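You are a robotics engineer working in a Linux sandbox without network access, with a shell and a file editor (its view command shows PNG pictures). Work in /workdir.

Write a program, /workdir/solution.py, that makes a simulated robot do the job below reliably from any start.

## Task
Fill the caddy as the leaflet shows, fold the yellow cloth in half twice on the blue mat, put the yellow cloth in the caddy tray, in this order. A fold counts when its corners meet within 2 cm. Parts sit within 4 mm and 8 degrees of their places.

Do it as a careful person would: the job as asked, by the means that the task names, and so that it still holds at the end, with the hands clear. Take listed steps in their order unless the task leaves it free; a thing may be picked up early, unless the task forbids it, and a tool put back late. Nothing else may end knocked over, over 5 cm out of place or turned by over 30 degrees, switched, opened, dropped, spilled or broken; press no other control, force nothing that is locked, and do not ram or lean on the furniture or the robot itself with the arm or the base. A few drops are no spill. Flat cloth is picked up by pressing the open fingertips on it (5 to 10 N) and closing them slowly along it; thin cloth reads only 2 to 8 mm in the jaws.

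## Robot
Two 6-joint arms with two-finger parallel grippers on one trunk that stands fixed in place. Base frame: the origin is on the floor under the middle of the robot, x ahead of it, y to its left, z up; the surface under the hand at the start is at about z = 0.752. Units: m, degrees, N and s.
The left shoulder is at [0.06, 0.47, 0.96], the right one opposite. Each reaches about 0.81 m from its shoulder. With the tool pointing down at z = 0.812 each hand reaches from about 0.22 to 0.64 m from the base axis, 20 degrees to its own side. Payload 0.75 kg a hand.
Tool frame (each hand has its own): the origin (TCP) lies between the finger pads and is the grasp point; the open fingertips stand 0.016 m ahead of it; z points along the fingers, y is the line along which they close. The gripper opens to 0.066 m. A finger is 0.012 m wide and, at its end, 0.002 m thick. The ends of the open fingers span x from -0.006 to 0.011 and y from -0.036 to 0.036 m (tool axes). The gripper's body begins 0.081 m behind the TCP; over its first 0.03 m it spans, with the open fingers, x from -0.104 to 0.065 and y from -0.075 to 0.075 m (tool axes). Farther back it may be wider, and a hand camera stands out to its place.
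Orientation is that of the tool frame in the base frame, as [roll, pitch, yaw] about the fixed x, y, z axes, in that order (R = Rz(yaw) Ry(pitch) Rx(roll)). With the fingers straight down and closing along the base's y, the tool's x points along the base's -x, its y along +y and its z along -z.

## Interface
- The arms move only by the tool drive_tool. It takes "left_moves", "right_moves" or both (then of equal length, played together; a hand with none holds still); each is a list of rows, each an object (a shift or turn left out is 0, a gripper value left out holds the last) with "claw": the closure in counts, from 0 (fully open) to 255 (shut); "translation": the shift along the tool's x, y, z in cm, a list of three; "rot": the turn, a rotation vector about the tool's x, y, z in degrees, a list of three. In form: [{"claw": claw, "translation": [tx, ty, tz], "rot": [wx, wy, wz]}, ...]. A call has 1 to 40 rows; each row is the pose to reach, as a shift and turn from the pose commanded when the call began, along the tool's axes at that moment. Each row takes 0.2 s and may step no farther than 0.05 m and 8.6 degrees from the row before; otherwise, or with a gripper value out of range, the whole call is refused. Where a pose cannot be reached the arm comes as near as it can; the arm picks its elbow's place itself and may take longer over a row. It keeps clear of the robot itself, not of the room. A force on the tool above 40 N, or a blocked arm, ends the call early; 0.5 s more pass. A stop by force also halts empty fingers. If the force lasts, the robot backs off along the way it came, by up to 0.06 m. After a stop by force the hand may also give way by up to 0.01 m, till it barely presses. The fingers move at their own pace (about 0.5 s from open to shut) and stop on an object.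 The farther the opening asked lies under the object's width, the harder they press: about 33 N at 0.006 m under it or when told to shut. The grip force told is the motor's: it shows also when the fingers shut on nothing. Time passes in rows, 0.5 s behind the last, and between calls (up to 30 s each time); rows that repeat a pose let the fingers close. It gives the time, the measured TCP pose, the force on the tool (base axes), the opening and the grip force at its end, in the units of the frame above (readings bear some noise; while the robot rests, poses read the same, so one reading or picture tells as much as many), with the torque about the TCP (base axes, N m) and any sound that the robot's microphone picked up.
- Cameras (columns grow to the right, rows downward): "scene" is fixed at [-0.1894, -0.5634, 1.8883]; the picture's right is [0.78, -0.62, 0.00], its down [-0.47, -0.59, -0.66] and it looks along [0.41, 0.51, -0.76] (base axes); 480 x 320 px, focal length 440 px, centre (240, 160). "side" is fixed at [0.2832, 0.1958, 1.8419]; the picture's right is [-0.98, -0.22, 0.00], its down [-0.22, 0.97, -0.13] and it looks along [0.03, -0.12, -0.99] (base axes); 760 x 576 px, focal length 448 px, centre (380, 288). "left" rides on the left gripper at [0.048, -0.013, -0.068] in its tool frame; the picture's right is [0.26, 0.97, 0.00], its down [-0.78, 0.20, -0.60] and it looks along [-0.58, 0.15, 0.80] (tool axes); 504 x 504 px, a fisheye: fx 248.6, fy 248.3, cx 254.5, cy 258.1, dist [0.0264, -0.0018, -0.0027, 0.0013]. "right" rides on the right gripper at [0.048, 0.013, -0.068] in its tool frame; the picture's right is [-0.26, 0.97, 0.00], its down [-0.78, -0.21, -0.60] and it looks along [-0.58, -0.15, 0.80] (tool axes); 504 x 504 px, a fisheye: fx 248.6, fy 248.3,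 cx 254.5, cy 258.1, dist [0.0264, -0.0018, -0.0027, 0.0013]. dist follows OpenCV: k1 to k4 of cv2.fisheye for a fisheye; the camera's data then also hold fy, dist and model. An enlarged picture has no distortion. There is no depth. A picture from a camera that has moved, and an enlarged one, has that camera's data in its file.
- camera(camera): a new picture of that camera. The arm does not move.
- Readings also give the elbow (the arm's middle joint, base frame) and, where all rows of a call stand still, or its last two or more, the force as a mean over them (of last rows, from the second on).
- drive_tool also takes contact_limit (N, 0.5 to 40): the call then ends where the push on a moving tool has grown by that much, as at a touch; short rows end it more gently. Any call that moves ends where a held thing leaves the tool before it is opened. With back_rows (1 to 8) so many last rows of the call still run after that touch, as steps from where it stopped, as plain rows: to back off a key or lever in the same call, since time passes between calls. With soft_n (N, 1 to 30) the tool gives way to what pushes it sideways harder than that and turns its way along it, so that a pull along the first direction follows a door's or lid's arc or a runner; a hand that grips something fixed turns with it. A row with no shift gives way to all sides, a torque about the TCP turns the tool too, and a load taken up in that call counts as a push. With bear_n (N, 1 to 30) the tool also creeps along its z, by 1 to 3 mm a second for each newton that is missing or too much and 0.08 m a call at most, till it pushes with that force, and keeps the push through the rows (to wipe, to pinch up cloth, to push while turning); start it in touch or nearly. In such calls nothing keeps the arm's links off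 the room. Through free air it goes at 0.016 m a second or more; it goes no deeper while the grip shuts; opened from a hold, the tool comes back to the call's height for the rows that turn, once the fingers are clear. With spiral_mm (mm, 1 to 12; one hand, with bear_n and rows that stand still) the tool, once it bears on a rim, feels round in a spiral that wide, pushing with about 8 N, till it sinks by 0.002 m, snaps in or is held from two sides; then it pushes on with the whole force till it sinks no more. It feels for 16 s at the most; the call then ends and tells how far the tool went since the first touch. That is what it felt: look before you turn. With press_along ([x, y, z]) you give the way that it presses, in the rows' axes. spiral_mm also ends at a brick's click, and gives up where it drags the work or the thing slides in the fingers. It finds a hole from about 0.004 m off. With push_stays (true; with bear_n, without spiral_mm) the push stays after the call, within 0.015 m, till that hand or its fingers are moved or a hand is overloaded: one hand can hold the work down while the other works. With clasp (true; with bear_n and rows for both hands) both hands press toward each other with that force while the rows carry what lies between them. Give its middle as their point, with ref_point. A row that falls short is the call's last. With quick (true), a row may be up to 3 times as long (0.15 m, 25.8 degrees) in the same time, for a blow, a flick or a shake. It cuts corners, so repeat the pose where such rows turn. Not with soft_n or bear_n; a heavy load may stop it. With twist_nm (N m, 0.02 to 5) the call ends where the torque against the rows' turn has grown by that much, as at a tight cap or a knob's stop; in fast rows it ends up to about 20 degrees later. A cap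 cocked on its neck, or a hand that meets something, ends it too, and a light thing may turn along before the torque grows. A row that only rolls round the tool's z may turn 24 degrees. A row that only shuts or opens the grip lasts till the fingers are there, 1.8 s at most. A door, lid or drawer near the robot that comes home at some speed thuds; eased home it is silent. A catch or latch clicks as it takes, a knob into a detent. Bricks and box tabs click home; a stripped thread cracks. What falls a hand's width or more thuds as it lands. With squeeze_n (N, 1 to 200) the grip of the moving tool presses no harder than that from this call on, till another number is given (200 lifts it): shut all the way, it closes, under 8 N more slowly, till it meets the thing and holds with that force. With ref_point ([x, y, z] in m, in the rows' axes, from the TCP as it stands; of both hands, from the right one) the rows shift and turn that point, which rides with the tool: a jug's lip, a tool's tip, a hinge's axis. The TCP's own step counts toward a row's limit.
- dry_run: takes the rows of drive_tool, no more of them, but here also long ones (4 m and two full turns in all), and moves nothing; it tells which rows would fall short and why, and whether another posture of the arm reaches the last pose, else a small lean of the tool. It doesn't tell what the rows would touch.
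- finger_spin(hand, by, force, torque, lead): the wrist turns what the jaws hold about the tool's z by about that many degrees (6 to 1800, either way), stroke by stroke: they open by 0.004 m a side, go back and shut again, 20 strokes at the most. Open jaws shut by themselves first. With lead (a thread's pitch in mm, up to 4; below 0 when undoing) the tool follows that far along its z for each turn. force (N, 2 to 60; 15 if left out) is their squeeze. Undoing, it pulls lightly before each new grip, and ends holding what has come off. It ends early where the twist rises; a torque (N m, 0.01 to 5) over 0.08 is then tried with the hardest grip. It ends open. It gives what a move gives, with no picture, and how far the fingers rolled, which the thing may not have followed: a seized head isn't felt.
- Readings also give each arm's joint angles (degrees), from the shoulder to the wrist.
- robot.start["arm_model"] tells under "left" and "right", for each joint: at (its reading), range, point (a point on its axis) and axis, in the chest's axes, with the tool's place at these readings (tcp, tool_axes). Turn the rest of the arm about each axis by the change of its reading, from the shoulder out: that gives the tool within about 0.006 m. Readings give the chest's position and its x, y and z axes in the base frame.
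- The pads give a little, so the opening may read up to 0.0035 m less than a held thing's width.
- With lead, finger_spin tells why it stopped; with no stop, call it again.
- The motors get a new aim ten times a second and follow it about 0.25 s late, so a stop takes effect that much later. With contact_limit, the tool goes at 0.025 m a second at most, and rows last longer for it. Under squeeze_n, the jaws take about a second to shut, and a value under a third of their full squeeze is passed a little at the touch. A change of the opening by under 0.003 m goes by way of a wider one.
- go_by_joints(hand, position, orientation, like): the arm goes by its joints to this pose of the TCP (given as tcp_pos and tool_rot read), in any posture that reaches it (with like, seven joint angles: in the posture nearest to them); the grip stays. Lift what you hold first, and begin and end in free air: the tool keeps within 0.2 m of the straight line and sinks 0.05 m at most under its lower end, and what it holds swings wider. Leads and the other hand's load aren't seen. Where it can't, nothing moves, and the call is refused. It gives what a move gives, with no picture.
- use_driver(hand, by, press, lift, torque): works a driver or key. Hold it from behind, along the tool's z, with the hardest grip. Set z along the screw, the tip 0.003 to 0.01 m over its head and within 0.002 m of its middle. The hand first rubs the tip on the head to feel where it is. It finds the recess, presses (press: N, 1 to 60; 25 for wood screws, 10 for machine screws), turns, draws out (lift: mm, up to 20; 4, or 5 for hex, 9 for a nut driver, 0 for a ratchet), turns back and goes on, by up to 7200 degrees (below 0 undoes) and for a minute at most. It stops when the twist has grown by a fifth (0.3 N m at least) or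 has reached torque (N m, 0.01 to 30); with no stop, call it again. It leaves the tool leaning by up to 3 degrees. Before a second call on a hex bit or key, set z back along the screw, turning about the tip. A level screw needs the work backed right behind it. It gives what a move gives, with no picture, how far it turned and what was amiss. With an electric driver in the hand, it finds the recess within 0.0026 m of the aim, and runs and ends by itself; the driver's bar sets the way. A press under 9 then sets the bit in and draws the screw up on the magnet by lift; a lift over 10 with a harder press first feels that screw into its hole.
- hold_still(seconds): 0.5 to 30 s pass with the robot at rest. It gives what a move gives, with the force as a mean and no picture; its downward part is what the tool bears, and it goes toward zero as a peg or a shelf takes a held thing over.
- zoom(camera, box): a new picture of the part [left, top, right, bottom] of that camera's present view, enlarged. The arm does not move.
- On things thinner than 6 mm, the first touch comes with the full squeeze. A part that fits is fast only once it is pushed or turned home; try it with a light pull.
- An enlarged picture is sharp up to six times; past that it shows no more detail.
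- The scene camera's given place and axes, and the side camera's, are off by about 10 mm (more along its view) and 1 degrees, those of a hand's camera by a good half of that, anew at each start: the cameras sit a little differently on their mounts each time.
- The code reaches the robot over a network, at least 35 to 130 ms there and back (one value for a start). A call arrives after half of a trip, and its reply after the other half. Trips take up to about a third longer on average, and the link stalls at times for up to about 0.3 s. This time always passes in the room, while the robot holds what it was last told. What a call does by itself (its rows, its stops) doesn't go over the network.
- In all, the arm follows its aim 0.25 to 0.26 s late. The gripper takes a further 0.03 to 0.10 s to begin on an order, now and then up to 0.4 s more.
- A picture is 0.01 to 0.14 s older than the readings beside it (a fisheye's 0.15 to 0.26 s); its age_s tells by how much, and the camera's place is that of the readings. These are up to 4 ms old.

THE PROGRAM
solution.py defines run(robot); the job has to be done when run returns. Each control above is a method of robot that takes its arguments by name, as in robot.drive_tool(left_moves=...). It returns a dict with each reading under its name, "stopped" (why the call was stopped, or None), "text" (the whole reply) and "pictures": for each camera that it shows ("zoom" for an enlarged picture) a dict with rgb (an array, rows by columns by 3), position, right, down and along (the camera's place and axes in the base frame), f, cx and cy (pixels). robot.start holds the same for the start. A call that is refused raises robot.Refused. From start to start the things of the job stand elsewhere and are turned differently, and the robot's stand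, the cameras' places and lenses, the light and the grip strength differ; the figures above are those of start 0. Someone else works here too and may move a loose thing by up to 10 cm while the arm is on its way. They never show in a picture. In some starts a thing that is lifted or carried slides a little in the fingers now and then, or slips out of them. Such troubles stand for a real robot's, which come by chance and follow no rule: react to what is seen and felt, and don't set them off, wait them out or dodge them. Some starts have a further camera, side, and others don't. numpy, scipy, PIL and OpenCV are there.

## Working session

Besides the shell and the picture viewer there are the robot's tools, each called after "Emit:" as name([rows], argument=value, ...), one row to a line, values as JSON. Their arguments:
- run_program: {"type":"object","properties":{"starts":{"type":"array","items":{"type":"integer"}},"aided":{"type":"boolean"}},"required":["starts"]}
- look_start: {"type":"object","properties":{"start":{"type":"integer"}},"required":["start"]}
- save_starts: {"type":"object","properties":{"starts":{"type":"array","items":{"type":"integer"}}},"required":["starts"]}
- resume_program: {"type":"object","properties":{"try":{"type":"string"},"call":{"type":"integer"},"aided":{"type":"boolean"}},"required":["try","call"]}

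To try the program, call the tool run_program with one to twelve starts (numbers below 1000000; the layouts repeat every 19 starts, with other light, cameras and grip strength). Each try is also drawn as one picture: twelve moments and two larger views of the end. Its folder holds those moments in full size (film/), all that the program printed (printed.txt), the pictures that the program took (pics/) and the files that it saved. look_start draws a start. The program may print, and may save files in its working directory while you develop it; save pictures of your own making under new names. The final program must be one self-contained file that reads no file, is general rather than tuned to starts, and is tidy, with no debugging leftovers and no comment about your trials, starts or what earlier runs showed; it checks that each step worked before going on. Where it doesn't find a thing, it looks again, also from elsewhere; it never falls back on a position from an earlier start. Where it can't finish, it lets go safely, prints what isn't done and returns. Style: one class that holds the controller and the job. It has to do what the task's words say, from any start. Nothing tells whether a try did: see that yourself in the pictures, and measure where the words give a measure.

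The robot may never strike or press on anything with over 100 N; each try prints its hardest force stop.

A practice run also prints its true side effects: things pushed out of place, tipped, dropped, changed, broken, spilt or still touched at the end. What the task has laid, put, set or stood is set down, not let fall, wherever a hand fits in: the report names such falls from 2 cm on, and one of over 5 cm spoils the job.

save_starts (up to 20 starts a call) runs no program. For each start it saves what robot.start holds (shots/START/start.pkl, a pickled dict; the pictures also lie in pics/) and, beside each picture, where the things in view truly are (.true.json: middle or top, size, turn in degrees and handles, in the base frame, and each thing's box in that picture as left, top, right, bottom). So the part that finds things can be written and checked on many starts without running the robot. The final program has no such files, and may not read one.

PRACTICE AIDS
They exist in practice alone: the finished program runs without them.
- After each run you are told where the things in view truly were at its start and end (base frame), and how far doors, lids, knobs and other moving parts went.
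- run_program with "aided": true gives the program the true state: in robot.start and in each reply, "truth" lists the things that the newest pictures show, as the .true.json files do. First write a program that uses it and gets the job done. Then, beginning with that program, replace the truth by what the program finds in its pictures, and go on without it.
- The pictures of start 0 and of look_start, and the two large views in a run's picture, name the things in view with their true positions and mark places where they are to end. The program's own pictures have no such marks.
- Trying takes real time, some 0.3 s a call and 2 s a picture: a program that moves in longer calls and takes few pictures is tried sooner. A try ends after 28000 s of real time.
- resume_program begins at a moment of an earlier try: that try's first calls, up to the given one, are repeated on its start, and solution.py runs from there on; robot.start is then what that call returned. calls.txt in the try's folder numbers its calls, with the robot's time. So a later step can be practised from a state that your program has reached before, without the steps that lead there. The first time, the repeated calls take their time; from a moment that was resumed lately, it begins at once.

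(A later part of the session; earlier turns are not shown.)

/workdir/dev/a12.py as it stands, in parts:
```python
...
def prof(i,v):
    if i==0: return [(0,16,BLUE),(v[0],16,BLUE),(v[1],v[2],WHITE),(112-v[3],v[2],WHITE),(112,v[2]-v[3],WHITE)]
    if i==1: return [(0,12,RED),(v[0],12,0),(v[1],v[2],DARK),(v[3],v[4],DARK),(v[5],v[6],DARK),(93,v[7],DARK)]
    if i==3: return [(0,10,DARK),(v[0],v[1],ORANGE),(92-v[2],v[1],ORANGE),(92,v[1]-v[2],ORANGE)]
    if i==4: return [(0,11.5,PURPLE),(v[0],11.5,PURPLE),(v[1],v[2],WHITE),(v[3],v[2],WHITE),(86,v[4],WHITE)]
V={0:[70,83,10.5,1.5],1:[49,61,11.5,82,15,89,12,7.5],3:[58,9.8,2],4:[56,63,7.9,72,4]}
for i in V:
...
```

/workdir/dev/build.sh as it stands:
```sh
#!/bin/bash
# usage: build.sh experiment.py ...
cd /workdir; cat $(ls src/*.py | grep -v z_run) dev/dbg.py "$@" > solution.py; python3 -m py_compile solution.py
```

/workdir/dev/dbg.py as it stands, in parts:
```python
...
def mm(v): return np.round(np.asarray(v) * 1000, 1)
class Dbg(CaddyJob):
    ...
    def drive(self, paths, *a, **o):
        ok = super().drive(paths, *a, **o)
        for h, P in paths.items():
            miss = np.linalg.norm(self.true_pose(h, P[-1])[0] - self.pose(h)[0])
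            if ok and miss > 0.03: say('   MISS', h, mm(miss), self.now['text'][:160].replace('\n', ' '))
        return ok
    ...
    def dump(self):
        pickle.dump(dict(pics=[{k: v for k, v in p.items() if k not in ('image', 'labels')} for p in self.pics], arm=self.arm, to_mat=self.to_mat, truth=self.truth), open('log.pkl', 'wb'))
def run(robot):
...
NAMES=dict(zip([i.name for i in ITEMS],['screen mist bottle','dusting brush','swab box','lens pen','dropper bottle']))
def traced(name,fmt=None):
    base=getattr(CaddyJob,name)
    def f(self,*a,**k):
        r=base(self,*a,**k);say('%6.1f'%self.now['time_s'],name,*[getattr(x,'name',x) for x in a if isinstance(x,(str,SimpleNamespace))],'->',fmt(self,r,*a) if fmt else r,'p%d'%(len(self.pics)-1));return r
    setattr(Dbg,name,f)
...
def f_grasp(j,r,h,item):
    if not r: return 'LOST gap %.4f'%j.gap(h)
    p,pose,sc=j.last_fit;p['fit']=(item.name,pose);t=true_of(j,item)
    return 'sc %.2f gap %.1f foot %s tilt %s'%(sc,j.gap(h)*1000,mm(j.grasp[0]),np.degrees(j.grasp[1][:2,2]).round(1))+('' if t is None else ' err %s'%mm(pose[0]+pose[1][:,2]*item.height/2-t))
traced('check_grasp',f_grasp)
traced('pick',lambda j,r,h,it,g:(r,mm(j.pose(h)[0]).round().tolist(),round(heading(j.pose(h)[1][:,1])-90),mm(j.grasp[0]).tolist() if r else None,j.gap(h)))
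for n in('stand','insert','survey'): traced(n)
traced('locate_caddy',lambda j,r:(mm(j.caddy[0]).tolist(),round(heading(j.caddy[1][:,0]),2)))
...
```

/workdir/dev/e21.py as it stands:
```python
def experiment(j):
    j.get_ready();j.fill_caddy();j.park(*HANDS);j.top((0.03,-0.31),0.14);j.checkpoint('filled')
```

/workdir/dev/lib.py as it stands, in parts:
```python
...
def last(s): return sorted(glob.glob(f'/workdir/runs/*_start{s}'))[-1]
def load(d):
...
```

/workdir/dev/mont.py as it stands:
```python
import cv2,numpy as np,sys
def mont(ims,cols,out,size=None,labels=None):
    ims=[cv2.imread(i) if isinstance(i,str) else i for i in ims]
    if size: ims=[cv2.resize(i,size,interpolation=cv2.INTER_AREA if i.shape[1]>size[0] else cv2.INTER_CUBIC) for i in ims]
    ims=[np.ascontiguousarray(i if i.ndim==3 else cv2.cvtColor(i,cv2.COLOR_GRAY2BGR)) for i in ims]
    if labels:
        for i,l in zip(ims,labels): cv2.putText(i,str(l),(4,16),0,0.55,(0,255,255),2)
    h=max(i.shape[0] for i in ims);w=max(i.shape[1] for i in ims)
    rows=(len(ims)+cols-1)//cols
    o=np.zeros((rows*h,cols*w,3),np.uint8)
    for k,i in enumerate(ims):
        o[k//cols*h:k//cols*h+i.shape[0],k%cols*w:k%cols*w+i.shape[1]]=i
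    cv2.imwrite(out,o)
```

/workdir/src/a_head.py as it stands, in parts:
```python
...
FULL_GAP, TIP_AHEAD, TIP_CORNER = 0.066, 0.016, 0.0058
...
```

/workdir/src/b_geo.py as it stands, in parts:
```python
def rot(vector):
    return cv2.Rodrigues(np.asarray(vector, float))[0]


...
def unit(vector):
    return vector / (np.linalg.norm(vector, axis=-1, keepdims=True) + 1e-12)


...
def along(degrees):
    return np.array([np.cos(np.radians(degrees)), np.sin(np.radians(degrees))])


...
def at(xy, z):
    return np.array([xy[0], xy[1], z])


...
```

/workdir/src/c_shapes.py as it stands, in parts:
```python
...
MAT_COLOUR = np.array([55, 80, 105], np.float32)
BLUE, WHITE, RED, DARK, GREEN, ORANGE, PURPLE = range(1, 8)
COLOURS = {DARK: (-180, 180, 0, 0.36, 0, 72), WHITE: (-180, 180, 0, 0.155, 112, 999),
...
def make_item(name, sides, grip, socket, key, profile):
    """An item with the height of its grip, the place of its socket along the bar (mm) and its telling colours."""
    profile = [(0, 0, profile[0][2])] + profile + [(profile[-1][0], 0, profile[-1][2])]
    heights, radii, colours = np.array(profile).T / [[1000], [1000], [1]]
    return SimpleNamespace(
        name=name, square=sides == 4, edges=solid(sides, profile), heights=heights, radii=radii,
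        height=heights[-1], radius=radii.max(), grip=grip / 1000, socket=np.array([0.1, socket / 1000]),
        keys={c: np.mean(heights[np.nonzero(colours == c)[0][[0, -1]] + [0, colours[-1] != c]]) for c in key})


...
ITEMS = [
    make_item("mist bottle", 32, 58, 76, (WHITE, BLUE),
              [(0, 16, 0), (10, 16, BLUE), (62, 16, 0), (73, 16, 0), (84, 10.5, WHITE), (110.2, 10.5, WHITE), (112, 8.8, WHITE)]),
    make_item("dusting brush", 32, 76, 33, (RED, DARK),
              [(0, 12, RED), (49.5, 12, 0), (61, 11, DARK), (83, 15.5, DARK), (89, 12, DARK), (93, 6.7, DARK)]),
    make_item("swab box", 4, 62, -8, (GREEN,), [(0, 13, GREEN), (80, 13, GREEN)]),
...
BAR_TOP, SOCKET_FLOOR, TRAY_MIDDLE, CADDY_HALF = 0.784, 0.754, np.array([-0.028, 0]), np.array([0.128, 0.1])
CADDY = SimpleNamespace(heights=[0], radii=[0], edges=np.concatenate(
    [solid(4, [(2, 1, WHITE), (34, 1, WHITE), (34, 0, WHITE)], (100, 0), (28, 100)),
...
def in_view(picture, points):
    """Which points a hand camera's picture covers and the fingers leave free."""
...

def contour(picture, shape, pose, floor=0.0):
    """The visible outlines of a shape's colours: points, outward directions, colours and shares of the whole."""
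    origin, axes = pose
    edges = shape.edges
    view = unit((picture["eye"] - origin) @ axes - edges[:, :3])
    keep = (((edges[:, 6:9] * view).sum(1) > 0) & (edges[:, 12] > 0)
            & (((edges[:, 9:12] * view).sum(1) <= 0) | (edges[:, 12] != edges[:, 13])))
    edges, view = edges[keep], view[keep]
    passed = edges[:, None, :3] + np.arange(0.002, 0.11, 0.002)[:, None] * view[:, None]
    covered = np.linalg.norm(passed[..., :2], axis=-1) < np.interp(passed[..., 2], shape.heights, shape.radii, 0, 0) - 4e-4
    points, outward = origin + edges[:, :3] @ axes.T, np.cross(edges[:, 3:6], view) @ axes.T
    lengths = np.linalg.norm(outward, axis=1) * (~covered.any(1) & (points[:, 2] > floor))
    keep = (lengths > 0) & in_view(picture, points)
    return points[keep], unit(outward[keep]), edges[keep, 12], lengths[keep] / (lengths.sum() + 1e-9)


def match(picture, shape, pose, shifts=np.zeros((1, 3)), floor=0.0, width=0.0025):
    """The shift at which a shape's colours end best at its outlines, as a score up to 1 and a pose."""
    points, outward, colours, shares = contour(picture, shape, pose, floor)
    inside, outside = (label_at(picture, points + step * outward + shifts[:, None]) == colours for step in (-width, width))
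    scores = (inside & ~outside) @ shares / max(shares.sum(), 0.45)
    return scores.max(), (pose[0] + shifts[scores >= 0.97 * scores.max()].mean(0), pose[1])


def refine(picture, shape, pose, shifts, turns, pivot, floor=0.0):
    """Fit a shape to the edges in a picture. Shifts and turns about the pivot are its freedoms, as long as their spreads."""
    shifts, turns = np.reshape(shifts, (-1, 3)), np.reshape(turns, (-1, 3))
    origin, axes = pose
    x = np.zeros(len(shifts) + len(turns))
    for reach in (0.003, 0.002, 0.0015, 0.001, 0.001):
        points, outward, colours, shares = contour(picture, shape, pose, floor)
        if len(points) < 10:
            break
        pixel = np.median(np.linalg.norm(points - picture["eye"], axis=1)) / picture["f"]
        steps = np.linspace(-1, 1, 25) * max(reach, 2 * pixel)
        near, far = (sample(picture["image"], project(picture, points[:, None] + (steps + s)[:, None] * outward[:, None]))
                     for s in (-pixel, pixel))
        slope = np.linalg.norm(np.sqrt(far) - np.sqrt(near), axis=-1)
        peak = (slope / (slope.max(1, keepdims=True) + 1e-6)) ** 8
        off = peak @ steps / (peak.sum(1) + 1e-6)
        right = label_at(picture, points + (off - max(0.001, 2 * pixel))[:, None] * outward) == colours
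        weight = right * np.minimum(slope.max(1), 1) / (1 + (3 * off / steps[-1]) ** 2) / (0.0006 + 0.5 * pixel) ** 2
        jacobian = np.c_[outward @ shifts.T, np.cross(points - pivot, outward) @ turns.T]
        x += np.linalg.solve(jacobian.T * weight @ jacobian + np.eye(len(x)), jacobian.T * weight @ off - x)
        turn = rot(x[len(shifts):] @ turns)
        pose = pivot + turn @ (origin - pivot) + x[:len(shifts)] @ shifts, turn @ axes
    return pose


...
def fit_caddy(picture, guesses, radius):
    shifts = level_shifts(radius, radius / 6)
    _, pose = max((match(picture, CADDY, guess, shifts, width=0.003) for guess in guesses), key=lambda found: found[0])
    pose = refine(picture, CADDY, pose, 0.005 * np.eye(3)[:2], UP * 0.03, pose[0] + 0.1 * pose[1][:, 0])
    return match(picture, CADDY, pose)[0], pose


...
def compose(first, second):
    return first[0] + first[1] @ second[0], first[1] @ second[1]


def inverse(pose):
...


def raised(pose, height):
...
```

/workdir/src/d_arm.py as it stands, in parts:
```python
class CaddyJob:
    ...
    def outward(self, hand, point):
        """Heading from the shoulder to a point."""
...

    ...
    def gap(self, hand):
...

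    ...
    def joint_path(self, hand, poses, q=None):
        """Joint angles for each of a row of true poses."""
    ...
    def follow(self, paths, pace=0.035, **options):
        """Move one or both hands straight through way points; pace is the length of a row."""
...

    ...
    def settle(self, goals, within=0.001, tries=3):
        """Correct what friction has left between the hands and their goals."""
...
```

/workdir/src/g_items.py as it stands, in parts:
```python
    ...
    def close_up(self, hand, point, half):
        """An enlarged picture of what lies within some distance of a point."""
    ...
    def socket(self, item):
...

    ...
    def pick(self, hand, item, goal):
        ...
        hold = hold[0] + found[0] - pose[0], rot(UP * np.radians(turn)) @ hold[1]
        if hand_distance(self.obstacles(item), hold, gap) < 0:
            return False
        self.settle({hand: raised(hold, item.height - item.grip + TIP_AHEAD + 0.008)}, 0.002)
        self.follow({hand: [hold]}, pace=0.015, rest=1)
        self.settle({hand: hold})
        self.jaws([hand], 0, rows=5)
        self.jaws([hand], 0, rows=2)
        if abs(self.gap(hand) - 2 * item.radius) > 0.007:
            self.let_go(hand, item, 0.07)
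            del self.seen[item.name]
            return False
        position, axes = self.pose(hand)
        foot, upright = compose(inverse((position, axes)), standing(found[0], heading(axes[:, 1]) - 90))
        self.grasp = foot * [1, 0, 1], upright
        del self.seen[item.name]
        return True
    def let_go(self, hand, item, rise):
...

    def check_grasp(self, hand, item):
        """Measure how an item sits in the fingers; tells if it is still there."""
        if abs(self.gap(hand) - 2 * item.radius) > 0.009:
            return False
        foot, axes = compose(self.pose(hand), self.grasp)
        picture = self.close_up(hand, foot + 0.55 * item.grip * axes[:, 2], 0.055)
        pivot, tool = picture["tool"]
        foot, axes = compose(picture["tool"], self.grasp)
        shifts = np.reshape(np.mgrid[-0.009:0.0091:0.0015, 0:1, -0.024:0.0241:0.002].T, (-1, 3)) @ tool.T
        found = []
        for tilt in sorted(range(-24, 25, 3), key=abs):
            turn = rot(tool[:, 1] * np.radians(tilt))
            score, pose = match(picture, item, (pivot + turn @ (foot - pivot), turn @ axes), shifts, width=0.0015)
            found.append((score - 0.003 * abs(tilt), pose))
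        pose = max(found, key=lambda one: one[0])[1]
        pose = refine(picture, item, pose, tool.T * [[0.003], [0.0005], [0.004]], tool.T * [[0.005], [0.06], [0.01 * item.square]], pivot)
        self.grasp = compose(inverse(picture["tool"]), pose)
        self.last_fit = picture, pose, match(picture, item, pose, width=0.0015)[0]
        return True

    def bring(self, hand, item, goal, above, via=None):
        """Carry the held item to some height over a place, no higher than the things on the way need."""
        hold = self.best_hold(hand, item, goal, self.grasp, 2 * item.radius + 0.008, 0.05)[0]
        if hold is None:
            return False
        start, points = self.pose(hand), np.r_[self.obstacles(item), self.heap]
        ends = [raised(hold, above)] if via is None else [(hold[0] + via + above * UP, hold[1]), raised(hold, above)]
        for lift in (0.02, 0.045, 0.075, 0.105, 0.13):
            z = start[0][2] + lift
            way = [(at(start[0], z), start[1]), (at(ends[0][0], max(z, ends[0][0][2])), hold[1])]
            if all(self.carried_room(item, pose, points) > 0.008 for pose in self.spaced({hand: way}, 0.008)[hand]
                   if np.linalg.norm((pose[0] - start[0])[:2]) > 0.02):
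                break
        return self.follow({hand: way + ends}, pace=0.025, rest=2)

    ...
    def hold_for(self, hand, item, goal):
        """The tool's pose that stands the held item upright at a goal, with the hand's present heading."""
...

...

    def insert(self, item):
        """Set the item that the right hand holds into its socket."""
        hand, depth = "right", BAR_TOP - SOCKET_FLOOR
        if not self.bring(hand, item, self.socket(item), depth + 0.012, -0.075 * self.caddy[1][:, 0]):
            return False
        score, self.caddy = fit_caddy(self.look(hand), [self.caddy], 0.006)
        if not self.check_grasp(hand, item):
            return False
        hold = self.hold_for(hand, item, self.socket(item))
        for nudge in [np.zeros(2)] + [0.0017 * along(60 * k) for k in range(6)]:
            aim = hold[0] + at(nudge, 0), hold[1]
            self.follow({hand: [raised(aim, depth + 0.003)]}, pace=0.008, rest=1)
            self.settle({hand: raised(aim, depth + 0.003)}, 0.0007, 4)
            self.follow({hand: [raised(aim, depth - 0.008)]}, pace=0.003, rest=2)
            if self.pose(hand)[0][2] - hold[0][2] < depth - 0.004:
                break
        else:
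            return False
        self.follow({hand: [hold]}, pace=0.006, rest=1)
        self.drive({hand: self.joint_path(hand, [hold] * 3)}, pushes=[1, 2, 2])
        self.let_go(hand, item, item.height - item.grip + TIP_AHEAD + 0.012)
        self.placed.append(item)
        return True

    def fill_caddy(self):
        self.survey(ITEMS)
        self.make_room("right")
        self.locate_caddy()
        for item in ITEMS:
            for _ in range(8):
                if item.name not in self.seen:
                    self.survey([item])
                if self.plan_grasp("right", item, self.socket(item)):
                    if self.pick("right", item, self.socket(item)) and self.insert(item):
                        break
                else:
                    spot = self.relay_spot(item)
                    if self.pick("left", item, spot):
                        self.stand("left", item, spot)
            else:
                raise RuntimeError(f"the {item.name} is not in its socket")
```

View /workdir/v/a.png

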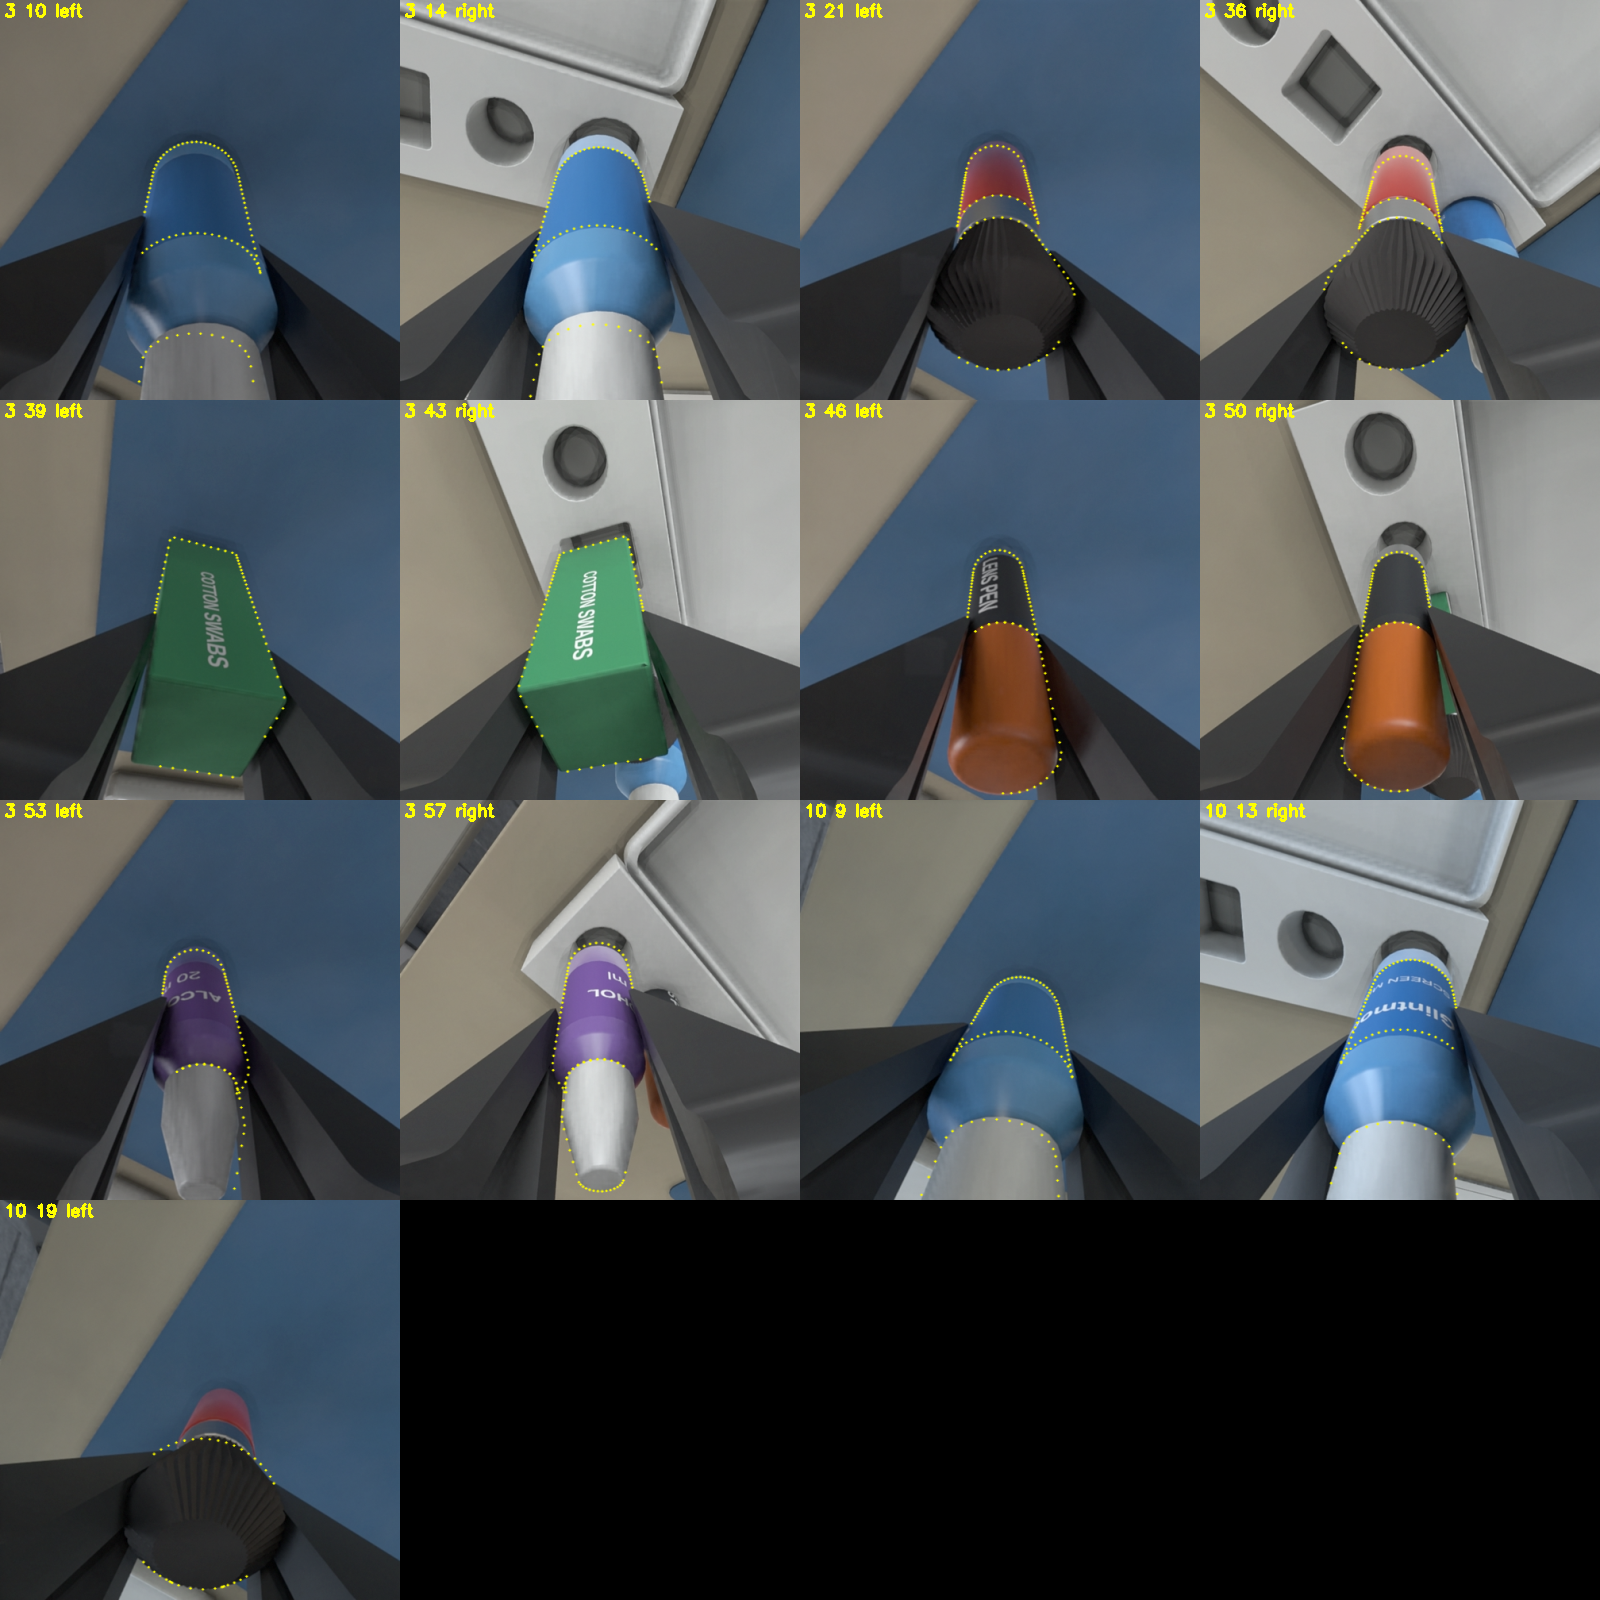

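```bash
cd /workdir; python3 - <<'E'
s=open('src/c_shapes.py').read()
s=s.replace("BLUE, WHITE, RED, DARK, GREEN, ORANGE, PURPLE = range(1, 8)","BLUE, WHITE, RED, DARK, GREEN, ORANGE, PURPLE, VAGUE = range(1, 9)")
s=s.replace("[(0, 16, 0), (10, 16, BLUE), (62, 16, 0), (73, 16, 0), (84,","[(0, 16, VAGUE), (10, 16, BLUE), (62, 16, VAGUE), (73, 16, VAGUE), (84,").replace("(49.5, 12, 0)","(49.5, 12, VAGUE)")
s=s.replace("""    keep = (((edges[:, 6:9] * view).sum(1) > 0) & (edges[:, 12] > 0)
            & (((edges[:, 9:12] * view).sum(1) <= 0) | (edges[:, 12] != edges[:, 13])))""","""    keep = ((edges[:, 6:9] * view).sum(1) > 0) & (((edges[:, 9:12] * view).sum(1) <= 0) | (edges[:, 12] != edges[:, 13]))""")
s=s.replace("""    keep = (lengths > 0) & in_view(picture, points)
    return points[keep], unit(outward[keep]), edges[keep, 12], lengths[keep] / (lengths.sum() + 1e-9)""","""    keep = (lengths > 0) & in_view(picture, points)
    colours = np.where(edges[:, 2] < shape.faded, VAGUE, edges[:, 12])
    shares = lengths * (colours != VAGUE)
    return points[keep], unit(outward[keep]), colours[keep], shares[keep] / (shares.sum() + 1e-9)""")
s=s.replace("height=heights[-1], radius","faded=0.009, height=heights[-1], radius").replace("SimpleNamespace(heights=[0], radii=[0],","SimpleNamespace(heights=[0], radii=[0], faded=0,")
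s=s.replace("""        weight = right * np.minimum""","""        weight = np.where(right | (colours == VAGUE), 1, 0.3) * np.minimum""")
s=s.replace('"dusting brush", 32, 76,','"dusting brush", 32, 53,')
open('src/c_shapes.py','w').write(s)
s=open('dev/a12.py').read()
s=s.replace("return [(0,16,BLUE),(v[0],16,BLUE),","return [(0,16,VAGUE),(v[4],16,BLUE),(v[5],16,VAGUE),(v[0],16,VAGUE),").replace("(v[0],12,0)","(v[0],12,VAGUE)")
s=s.replace("V={0:[70,83,10.5,1.5],","V={0:[73,84,10.5,1.75,10,61]}#").replace("0.765","0.756")
open('dev/a12.py','w').write(s)
E
python3 dev/a12.py
cat > dev/a15.py <<'E'
from lib import *
import re
for s in sys.argv[1:]:
  j=load(int(s) if s.isdigit() else s);d=last(int(s)) if s.isdigit() else s
  for p in j.pics:
    if 'fit' not in p: continue
    it=[i for i in ITEMS if i.name==p['fit'][0]][0];pv,T=p['tool']
    line=[l for l in open(d+'/out.txt') if ' pick ' in l and int(l.split('p')[-1])<p['n']][-1]
    g=np.array(eval(re.findall(r'\[[^\]]*\]',line)[-1]))/1000
    prior=compose(p['tool'],(g,np.diag([-1.,1,-1])))
    out=[]
    for sh,tu in(([.001,.0005,.001],[.005,.01,.01]),([.003,.0005,.004],[.005,.06,.01])):
        pose=refine(p,it,prior,T.T*np.c_[sh],T.T*np.c_[tu],pv);G=compose(inverse(p['tool']),pose)
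        out.append('%s %s %.2f'%(((G[0]-g)*1000).round(1),np.degrees(G[1][:2,2]).round(1),match(p,it,pose,width=.0015)[0]))
    print(s,p['n'],it.name[:4],'%.2f'%match(p,it,prior,width=.0015)[0],*out,sep=' | ')
E
python3 dev/a15.py 3 10
```

```text
0 [75.25 85.75 10.75  0.12 10.   61.25] 0.431611255861183 0.38611402800889255
3 | 10 | mist | 0.48 | [-0.1 -0.3 -1. ] [0.1 0.2] 0.48 | [-0.1 -0.4 -1.3] [0.2 0.1] 0.50
3 | 14 | mist | 0.62 | [-0.3 -0.8  0.2] [0.1 0.2] 0.80 | [-0.3 -0.8  0.3] [0.  0.2] 0.80
3 | 21 | dust | 0.71 | [ 0.5 -0.1 -0.4] [-0.5  0.1] 0.69 | [ 0.6 -0.1 -0.3] [-0.6  0.1] 0.68
3 | 36 | dust | 0.62 | [ 0.2  0.6 -1.6] [-0.1 -0.4] 0.68 | [ 0.3  0.6 -2.4] [ 0.1 -0.4] 0.68
3 | 39 | swab | 1.00 | [-1.   0.   0.9] [-0.1 -0.1] 1.00 | [-1.1  0.2  1.5] [-0.5 -0. ] 1.00
3 | 43 | swab | 1.00 | [-0.   0.1  0.5] [ 0.1 -0.1] 1.00 | [-0.1  0.   0.8] [ 0.  -0.1] 1.00
3 | 46 | lens | 0.91 | [1.1 0.6 0.7] [-0.3 -0.3] 0.94 | [-0.   0.7  0.7] [ 0.7 -0.3] 0.92
3 | 50 | lens | 0.90 | [ 0.8 -0.5 -0. ] [0.1 0. ] 0.90 | [-1.2 -1.  -0.7] [2.3 0.4] 0.89
3 | 53 | drop | 0.56 | [-1.2  0.1  0.2] [ 0.6 -0.1] 0.52 | [-1.3  0.1  0. ] [ 0.9 -0.1] 0.53
3 | 57 | drop | 0.95 | [-0.6 -0.6  0.5] [0.6 0.4] 0.95 | [-0.7 -0.6  0.3] [0.9 0.4] 0.95
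10 | 9 | mist | 0.64 | [-0.2 -0.4 -0.9] [0.4 0.6] 0.80 | [-0.3 -0.4 -1.3] [0.7 0.6] 0.78
10 | 13 | mist | 0.42 | [-1.5 -0.3 -0.4] [ 0.6 -0.1] 0.62 | [-1.6 -0.3 -0.6] [ 0.8 -0.1] 0.63
10 | 19 | dust | 0.59 | [ 0.3  0.1 -1.5] [-0.7  0.1] 0.58 | [ 1.   0.1 -6. ] [-0.3  0.1] 0.72
```

```bash
cd /workdir; python3 - <<'E'
s=open('src/c_shapes.py').read()
s=s.replace("(62, 16, VAGUE)","(61, 16, VAGUE)")
s=s.replace("radius=radii.max(), grip","radius=radii.max(), width=2 * radii[1], grip")
old=s[s.index("def contour("):s.index("def match(")]
new='''def covers(picture, shape, pose, points):
    """Which points a turned shape hides."""
    passed = points[:, None] + np.arange(0.002, 0.12, 0.002)[:, None] * unit(picture["eye"] - points)[:, None]
    x, y, z = np.moveaxis((passed - pose[0]) @ pose[1], -1, 0)
    return (np.hypot(x, y) < np.interp(z, shape.heights, shape.radii, 0, 0) - 4e-4).any(1)


def contour(picture, shape, pose, floor=0.0):
    """The visible outlines of a shape's colours: points, outward directions, colours and shares of the whole."""
    origin, axes = pose
    edges = shape.edges
    view = unit((picture["eye"] - origin) @ axes - edges[:, :3])
    keep = ((edges[:, 6:9] * view).sum(1) > 0) & (((edges[:, 9:12] * view).sum(1) <= 0) | (edges[:, 12] != edges[:, 13]))
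    edges, view = edges[keep], view[keep]
    points, outward = origin + edges[:, :3] @ axes.T, np.cross(edges[:, 3:6], view) @ axes.T
    colours = np.where(edges[:, 2] < shape.faded, VAGUE, edges[:, 12])
    keep = ~covers(picture, shape, pose, points) & (points[:, 2] > floor)
    shares = np.linalg.norm(outward, axis=1) * (colours != VAGUE) * keep
    keep &= in_view(picture, points)
    for other, place in picture.get("known", ()):
        keep &= other is shape or ~covers(picture, other, place, points)
    return points[keep], unit(outward[keep]), colours[keep], shares[keep] / (shares.sum() + 1e-9)


'''
s=s.replace(old,new)
open('src/c_shapes.py','w').write(s)
s=open('src/g_items.py').read()
s=s.replace("abs(self.gap(hand) - 2 * item.radius) > 0.007","abs(self.gap(hand) - item.width) > 0.006")
old=s[s.index("    def check_grasp"):s.index("    def bring")]
new='''    def check_grasp(self, hand, item):
        """Measure how an item sits in the fingers; gives the picture, or None if the item is gone."""
        if abs(self.gap(hand) - item.width) > 0.014:
            return None
        foot, axes = compose(self.pose(hand), self.grasp)
        picture = self.close_up(hand, foot + 0.5 * item.grip * axes[:, 2], 0.06)
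        pivot, tool = picture["tool"]
        foot, axes = compose(picture["tool"], self.grasp)
        shifts = np.reshape(np.mgrid[-0.009:0.0091:0.0015, 0:1, -0.024:0.0241:0.002].T, (-1, 3)) @ tool.T
        slid = max((match(picture, item, (pivot + turn @ (foot - pivot), turn @ axes), shifts, width=0.0015)
                    for turn in (rot(tool[:, 1] * np.radians(tilt)) for tilt in range(-24, 25, 3))), key=lambda one: one[0])[1]
        fits = [refine(picture, item, guess, tool.T * [[0.002], [0.0005], [0.003]],
                       tool.T * [[0.005], [tilt], [0.01 * item.square]], pivot) for guess, tilt in (((foot, axes), 0.015), (slid, 0.06))]
        scores = [match(picture, item, pose, width=0.0015)[0] for pose in fits]
        pose = fits[int(scores[1] > scores[0] + 0.12)]
        self.grasp = compose(inverse(picture["tool"]), pose)
        self.last_fit = picture, pose, scores
        picture["known"] = [(item, pose)] + [(other, self.socket(other)) for other in self.placed]
        return picture

'''
s=s.replace(old,new)
old=s[s.index("    def insert"):s.index("    def fill_caddy")]
new='''    def insert(self, item):
        """Set the item that the right hand holds into its socket."""
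        hand, depth = "right", BAR_TOP - SOCKET_FLOOR
        if not self.bring(hand, item, self.socket(item), depth + 0.01, -0.075 * self.caddy[1][:, 0]):
            return False
        for k, nudge in enumerate([np.zeros(2)] * 2 + [0.0018 * along(120 * k + 60 * (k > 2)) for k in range(6)]):
            if k < 2:
                picture = self.check_grasp(hand, item)
                if picture is None:
                    return False
                score, self.caddy = fit_caddy(picture, [self.caddy], 0.004)
                self.caddy_score = score
            hold = self.hold_for(hand, item, self.socket(item))
            aim = hold[0] + at(nudge, 0), hold[1]
            self.follow({hand: [raised(aim, depth + 0.004)]}, pace=0.008, rest=1)
            self.settle({hand: raised(aim, depth + 0.003)}, 0.0008)
            self.follow({hand: [raised(aim, depth - 0.008)]}, pace=0.003, rest=2)
            if self.pose(hand)[0][2] - hold[0][2] < depth - 0.004:
                break
            self.follow({hand: [raised(aim, depth + 0.004)]}, pace=0.008, rest=2)
        else:
            return False
        self.follow({hand: [hold]}, pace=0.006, rest=1)
        self.drive({hand: self.joint_path(hand, [hold] * 3)}, pushes=[1, 2, 2])
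        self.let_go(hand, item, item.height - item.grip + TIP_AHEAD + 0.012)
        self.placed.append(item)
        return True

'''
s=s.replace(old,new)
open('src/g_items.py','w').write(s)
s=open('dev/dbg.py').read()
s=s.replace("'sc %.2f gap %.1f foot %s tilt %s'%(sc,","'sc %.2f %.2f gap %.1f foot %s tilt %s'%(*sc,").replace("if not r: return 'LOST","if r is None: return 'LOST")
s=s.replace("' err %s'%mm(pose[0]+pose[1][:,2]*item.height/2-t))","' err %s T%s'%(mm(pose[0]+pose[1][:,2]*item.height/2-t),j.truth[NAMES[item.name]]['tilt']))")
s=s.replace("for n in('stand','insert','survey'): traced(n)","for n in('survey',): traced(n)\ntraced('insert',lambda j,r,it:(r,round(float(getattr(j,'caddy_score',0)),2),mm(j.socket(it)[0]).tolist()))")
s=s.replace("if k not in ('image', 'labels')}","if k not in ('image', 'labels', 'known')}")
open('dev/dbg.py','w').write(s)
E
dev/build.sh dev/e21.py
```

```text
(no output)
```

Emit:
run_program(starts=[1,2,5,9,10,15], aided=true)

```text
start 1: the program ran to its end; ended at 171 s after 99 calls; force stops 0; side effects: none; picture: runs/026_start1/film.png
truly, at the start (base frame, m): screen mist bottle middle [0.451, 0.297, 0.806], turned -11.0 degrees; dusting brush middle [0.399, 0.148, 0.798], turned -103.0 degrees; swab box middle [0.361, 0.344, 0.79], turned 110.0 degrees; lens pen middle [0.292, 0.3, 0.796], turned -77.0 degrees; dropper bottle middle [0.359, 0.263, 0.793], turned -81.0 degrees; yellow cloth middle [0.555, 0.356, 0.767], its own corners [[0.454, 0.421, 0.751], [0.464, 0.313, 0.751], [0.621, 0.26, 0.751], [0.623, 0.382, 0.805]], 30% lying open; blue mat top [0.47, 0.04, 0.752], turned -90.0 degrees; caddy tray top [0.405, -0.27, 0.754], turned -90.0 degrees; cleaning caddy middle [0.433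, -0.27, 0.767], turned -90.0 degrees
truly, at the end (base frame, m): screen mist bottle middle [0.533, -0.194, 0.81], turned -69.0 degrees; dusting brush middle [0.395, 0.092, 0.766], turned -171.0 degrees; swab box middle [0.361, 0.344, 0.79], turned 110.0 degrees; lens pen middle [0.292, 0.3, 0.796], turned -77.0 degrees; dropper bottle middle [0.359, 0.263, 0.793], turned -81.0 degrees; yellow cloth middle [0.555, 0.356, 0.767], its own corners [[0.454, 0.422, 0.751], [0.464, 0.313, 0.751], [0.621, 0.26, 0.751], [0.624, 0.382, 0.805]], 30% lying open; blue mat top [0.47, 0.04, 0.752], turned -90.0 degrees; caddy tray top [0.405, -0.27, 0.754], turned -90.0 degrees; cleaning caddy middle [0.433, -0.27, 0.767], turned -90.0 degrees; leaflet middle [0.831, 0.109, 0.883], turned -92.0 degrees
EXC

start 2: the program ran to its end; ended at 317 s after 188 calls; force stops 0; side effects: none; picture: runs/026_start2/film.png
truly, at the start (base frame, m): screen mist bottle middle [0.309, 0.08, 0.808], turned -50.0 degrees; dusting brush middle [0.448, 0.271, 0.796], turned 77.0 degrees; swab box middle [0.318, 0.345, 0.79], turned -116.0 degrees; lens pen middle [0.498, 0.448, 0.796], turned -114.0 degrees; dropper bottle middle [0.386, 0.315, 0.793], turned 125.0 degrees; yellow cloth middle [0.582, 0.351, 0.767], its own corners [[0.47, 0.416, 0.751], [0.478, 0.312, 0.751], [0.663, 0.249, 0.751], [0.667, 0.454, 0.751]], 38% lying open; blue mat top [0.47, 0.04, 0.752], turned -90.0 degrees; caddy tray top [0.405, -0.27, 0.754], turned -90.0 degrees; cleaning caddy middle [0.433, -0.27, 0.767], turned -90.0 degrees
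truly, at the end (base frame, m): screen mist bottle middle [0.533, -0.195, 0.81], turned -81.0 degrees; dusting brush middle [0.534, -0.238, 0.8], turned 50.0 degrees; swab box middle [0.533, -0.277, 0.794], turned -179.0 degrees; lens pen middle [0.534, -0.315, 0.8], turned -145.0 degrees; dropper bottle middle [0.533, -0.35, 0.797], turned 111.0 degrees; yellow cloth middle [0.582, 0.351, 0.767], its own corners [[0.47, 0.416, 0.751], [0.478, 0.312, 0.751], [0.663, 0.249, 0.751], [0.667, 0.454, 0.751]], 38% lying open; blue mat top [0.47, 0.04, 0.752], turned -90.0 degrees; caddy tray top [0.405, -0.27, 0.754], turned -90.0 degrees; cleaning caddy middle [0.433, -0.27, 0.767], turned -90.0 degrees

start 5: the program ran to its end; ended at 350 s after 212 calls; force stops 0; side effects: none; picture: runs/026_start5/film.png
truly, at the start (base frame, m): screen mist bottle middle [0.352, 0.346, 0.806], turned 40.0 degrees; dusting brush middle [0.432, 0.201, 0.798], turned 20.0 degrees; swab box middle [0.32, 0.443, 0.79], turned 56.0 degrees; lens pen middle [0.459, 0.452, 0.796], turned -94.0 degrees; dropper bottle middle [0.412, 0.281, 0.793], turned 120.0 degrees; yellow cloth middle [0.546, 0.358, 0.771], its own corners [[0.448, 0.422, 0.761], [0.464, 0.307, 0.751], [0.607, 0.245, 0.751], [0.543, 0.381, 0.806]], 27% lying open; blue mat top [0.47, 0.04, 0.752], turned -90.0 degrees; caddy tray top [0.405, -0.27, 0.754], turned -90.0 degrees; cleaning caddy middle [0.433, -0.27, 0.767], turned -90.0 degrees
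truly, at the end (base frame, m): screen mist bottle middle [0.532, -0.195, 0.81], turned -22.0 degrees; dusting brush middle [0.533, -0.236, 0.8], turned -11.0 degrees; swab box middle [0.532, -0.278, 0.794], turned 0.0 degrees; lens pen middle [0.533, -0.315, 0.8], turned -120.0 degrees; dropper bottle middle [0.532, -0.351, 0.797], turned 91.0 degrees; yellow cloth middle [0.546, 0.358, 0.771], its own corners [[0.448, 0.422, 0.761], [0.464, 0.307, 0.751], [0.607, 0.245, 0.751], [0.543, 0.381, 0.806]], 27% lying open; blue mat top [0.47, 0.04, 0.752], turned -90.0 degrees; caddy tray top [0.405, -0.27, 0.754], turned -90.0 degrees; cleaning caddy middle [0.433, -0.27, 0.767], turned -90.0 degrees

start 9: the program ran to its end; ended at 387 s after 222 calls; force stops 0; side effects: none; picture: runs/026_start9/film.png
truly, at the start (base frame, m): screen mist bottle middle [0.329, 0.314, 0.806], turned 25.0 degrees; dusting brush middle [0.288, 0.4, 0.796], turned -148.0 degrees; swab box middle [0.272, 0.264, 0.79], turned 23.0 degrees; lens pen middle [0.276, 0.343, 0.796], turned -79.0 degrees; dropper bottle middle [0.355, 0.259, 0.793], turned 159.0 degrees; yellow cloth middle [0.568, 0.346, 0.768], its own corners [[0.46, 0.405, 0.753], [0.487, 0.303, 0.751], [0.605, 0.237, 0.751], [0.634, 0.371, 0.788]], 29% lying open; blue mat top [0.47, 0.04, 0.752], turned -90.0 degrees; caddy tray top [0.405, -0.27, 0.754], turned -90.0 degrees; cleaning caddy middle [0.433, -0.27, 0.767], turned -90.0 degrees
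truly, at the end (base frame, m): screen mist bottle middle [0.534, -0.193, 0.81], turned -35.0 degrees; dusting brush middle [0.533, -0.236, 0.8], turned -133.0 degrees; swab box middle [0.533, -0.277, 0.794], turned 2.0 degrees; lens pen middle [0.533, -0.315, 0.8], turned -79.0 degrees; dropper bottle middle [0.533, -0.35, 0.797], turned 130.0 degrees; yellow cloth middle [0.568, 0.346, 0.768], its own corners [[0.46, 0.405, 0.753], [0.487, 0.303, 0.751], [0.605, 0.237, 0.751], [0.634, 0.371, 0.788]], 29% lying open; blue mat top [0.47, 0.04, 0.752], turned -90.0 degrees; caddy tray top [0.405, -0.27, 0.754], turned -90.0 degrees; cleaning caddy middle [0.433, -0.27, 0.767], turned -90.0 degrees

start 10: the program ran to its end; ended at 332 s after 196 calls; force stops 0; side effects: none; picture: runs/026_start10/film.png
truly, at the start (base frame, m): screen mist bottle middle [0.403, 0.139, 0.808], turned -21.0 degrees; dusting brush middle [0.421, 0.327, 0.796], turned 44.0 degrees; swab box middle [0.335, 0.204, 0.792], turned -7.0 degrees; lens pen middle [0.331, 0.379, 0.796], turned -97.0 degrees; dropper bottle middle [0.283, 0.397, 0.793], turned 42.0 degrees; yellow cloth middle [0.555, 0.401, 0.768], its own corners [[0.439, 0.462, 0.751], [0.469, 0.364, 0.751], [0.645, 0.336, 0.751], [0.609, 0.493, 0.751]], 33% lying open; blue mat top [0.47, 0.09, 0.752], turned -90.0 degrees; caddy tray top [0.405, -0.22, 0.754], turned -90.0 degrees; cleaning caddy middle [0.433, -0.22, 0.767], turned -90.0 degrees
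truly, at the end (base frame, m): screen mist bottle middle [0.533, -0.146, 0.81], turned -60.0 degrees; dusting brush middle [0.536, -0.188, 0.8], turned -3.0 degrees; swab box middle [0.537, -0.229, 0.794], turned -86.0 degrees; lens pen middle [0.538, -0.266, 0.8], turned -109.0 degrees; dropper bottle middle [0.54, -0.3, 0.797], turned 0.0 degrees; yellow cloth middle [0.555, 0.401, 0.768], its own corners [[0.439, 0.462, 0.751], [0.469, 0.364, 0.751], [0.645, 0.336, 0.751], [0.609, 0.493, 0.751]], 33% lying open; blue mat top [0.47, 0.09, 0.752], turned -90.0 degrees; caddy tray top [0.409, -0.227, 0.754], turned -87.0 degrees; cleaning caddy middle [0.437, -0.225, 0.767], turned -87.0 degrees

start 15: the program ran to its end; ended at 353 s after 216 calls; force stops 0; side effects: none; picture: runs/026_start15/film.png
truly, at the start (base frame, m): screen mist bottle middle [0.462, 0.282, 0.806], turned -56.0 degrees; dusting brush middle [0.377, 0.288, 0.796], turned -118.0 degrees; swab box middle [0.307, 0.398, 0.79], turned -170.0 degrees; lens pen middle [0.401, 0.347, 0.796], turned -97.0 degrees; dropper bottle middle [0.45, 0.367, 0.793], turned -108.0 degrees; yellow cloth middle [0.582, 0.351, 0.767], its own corners [[0.47, 0.416, 0.751], [0.478, 0.311, 0.751], [0.663, 0.248, 0.751], [0.667, 0.454, 0.751]], 38% lying open; blue mat top [0.47, 0.04, 0.752], turned -90.0 degrees; caddy tray top [0.405, -0.27, 0.754], turned -90.0 degrees; cleaning caddy middle [0.433, -0.27, 0.767], turned -90.0 degrees
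truly, at the end (base frame, m): screen mist bottle middle [0.534, -0.194, 0.81], turned -117.0 degrees; dusting brush middle [0.533, -0.237, 0.8], turned -166.0 degrees; swab box middle [0.532, -0.279, 0.794], turned 90.0 degrees; lens pen middle [0.534, -0.315, 0.8], turned -111.0 degrees; dropper bottle middle [0.532, -0.349, 0.797], turned -152.0 degrees; yellow cloth middle [0.582, 0.351, 0.767], its own corners [[0.47, 0.416, 0.751], [0.478, 0.311, 0.751], [0.663, 0.248, 0.751], [0.667, 0.454, 0.751]], 38% lying open; blue mat top [0.47, 0.04, 0.752], turned -90.0 degrees; caddy tray top [0.405, -0.27, 0.754], turned -90.0 degrees; cleaning caddy middle [0.433, -0.27, 0.767], turned -90.0 degrees
```

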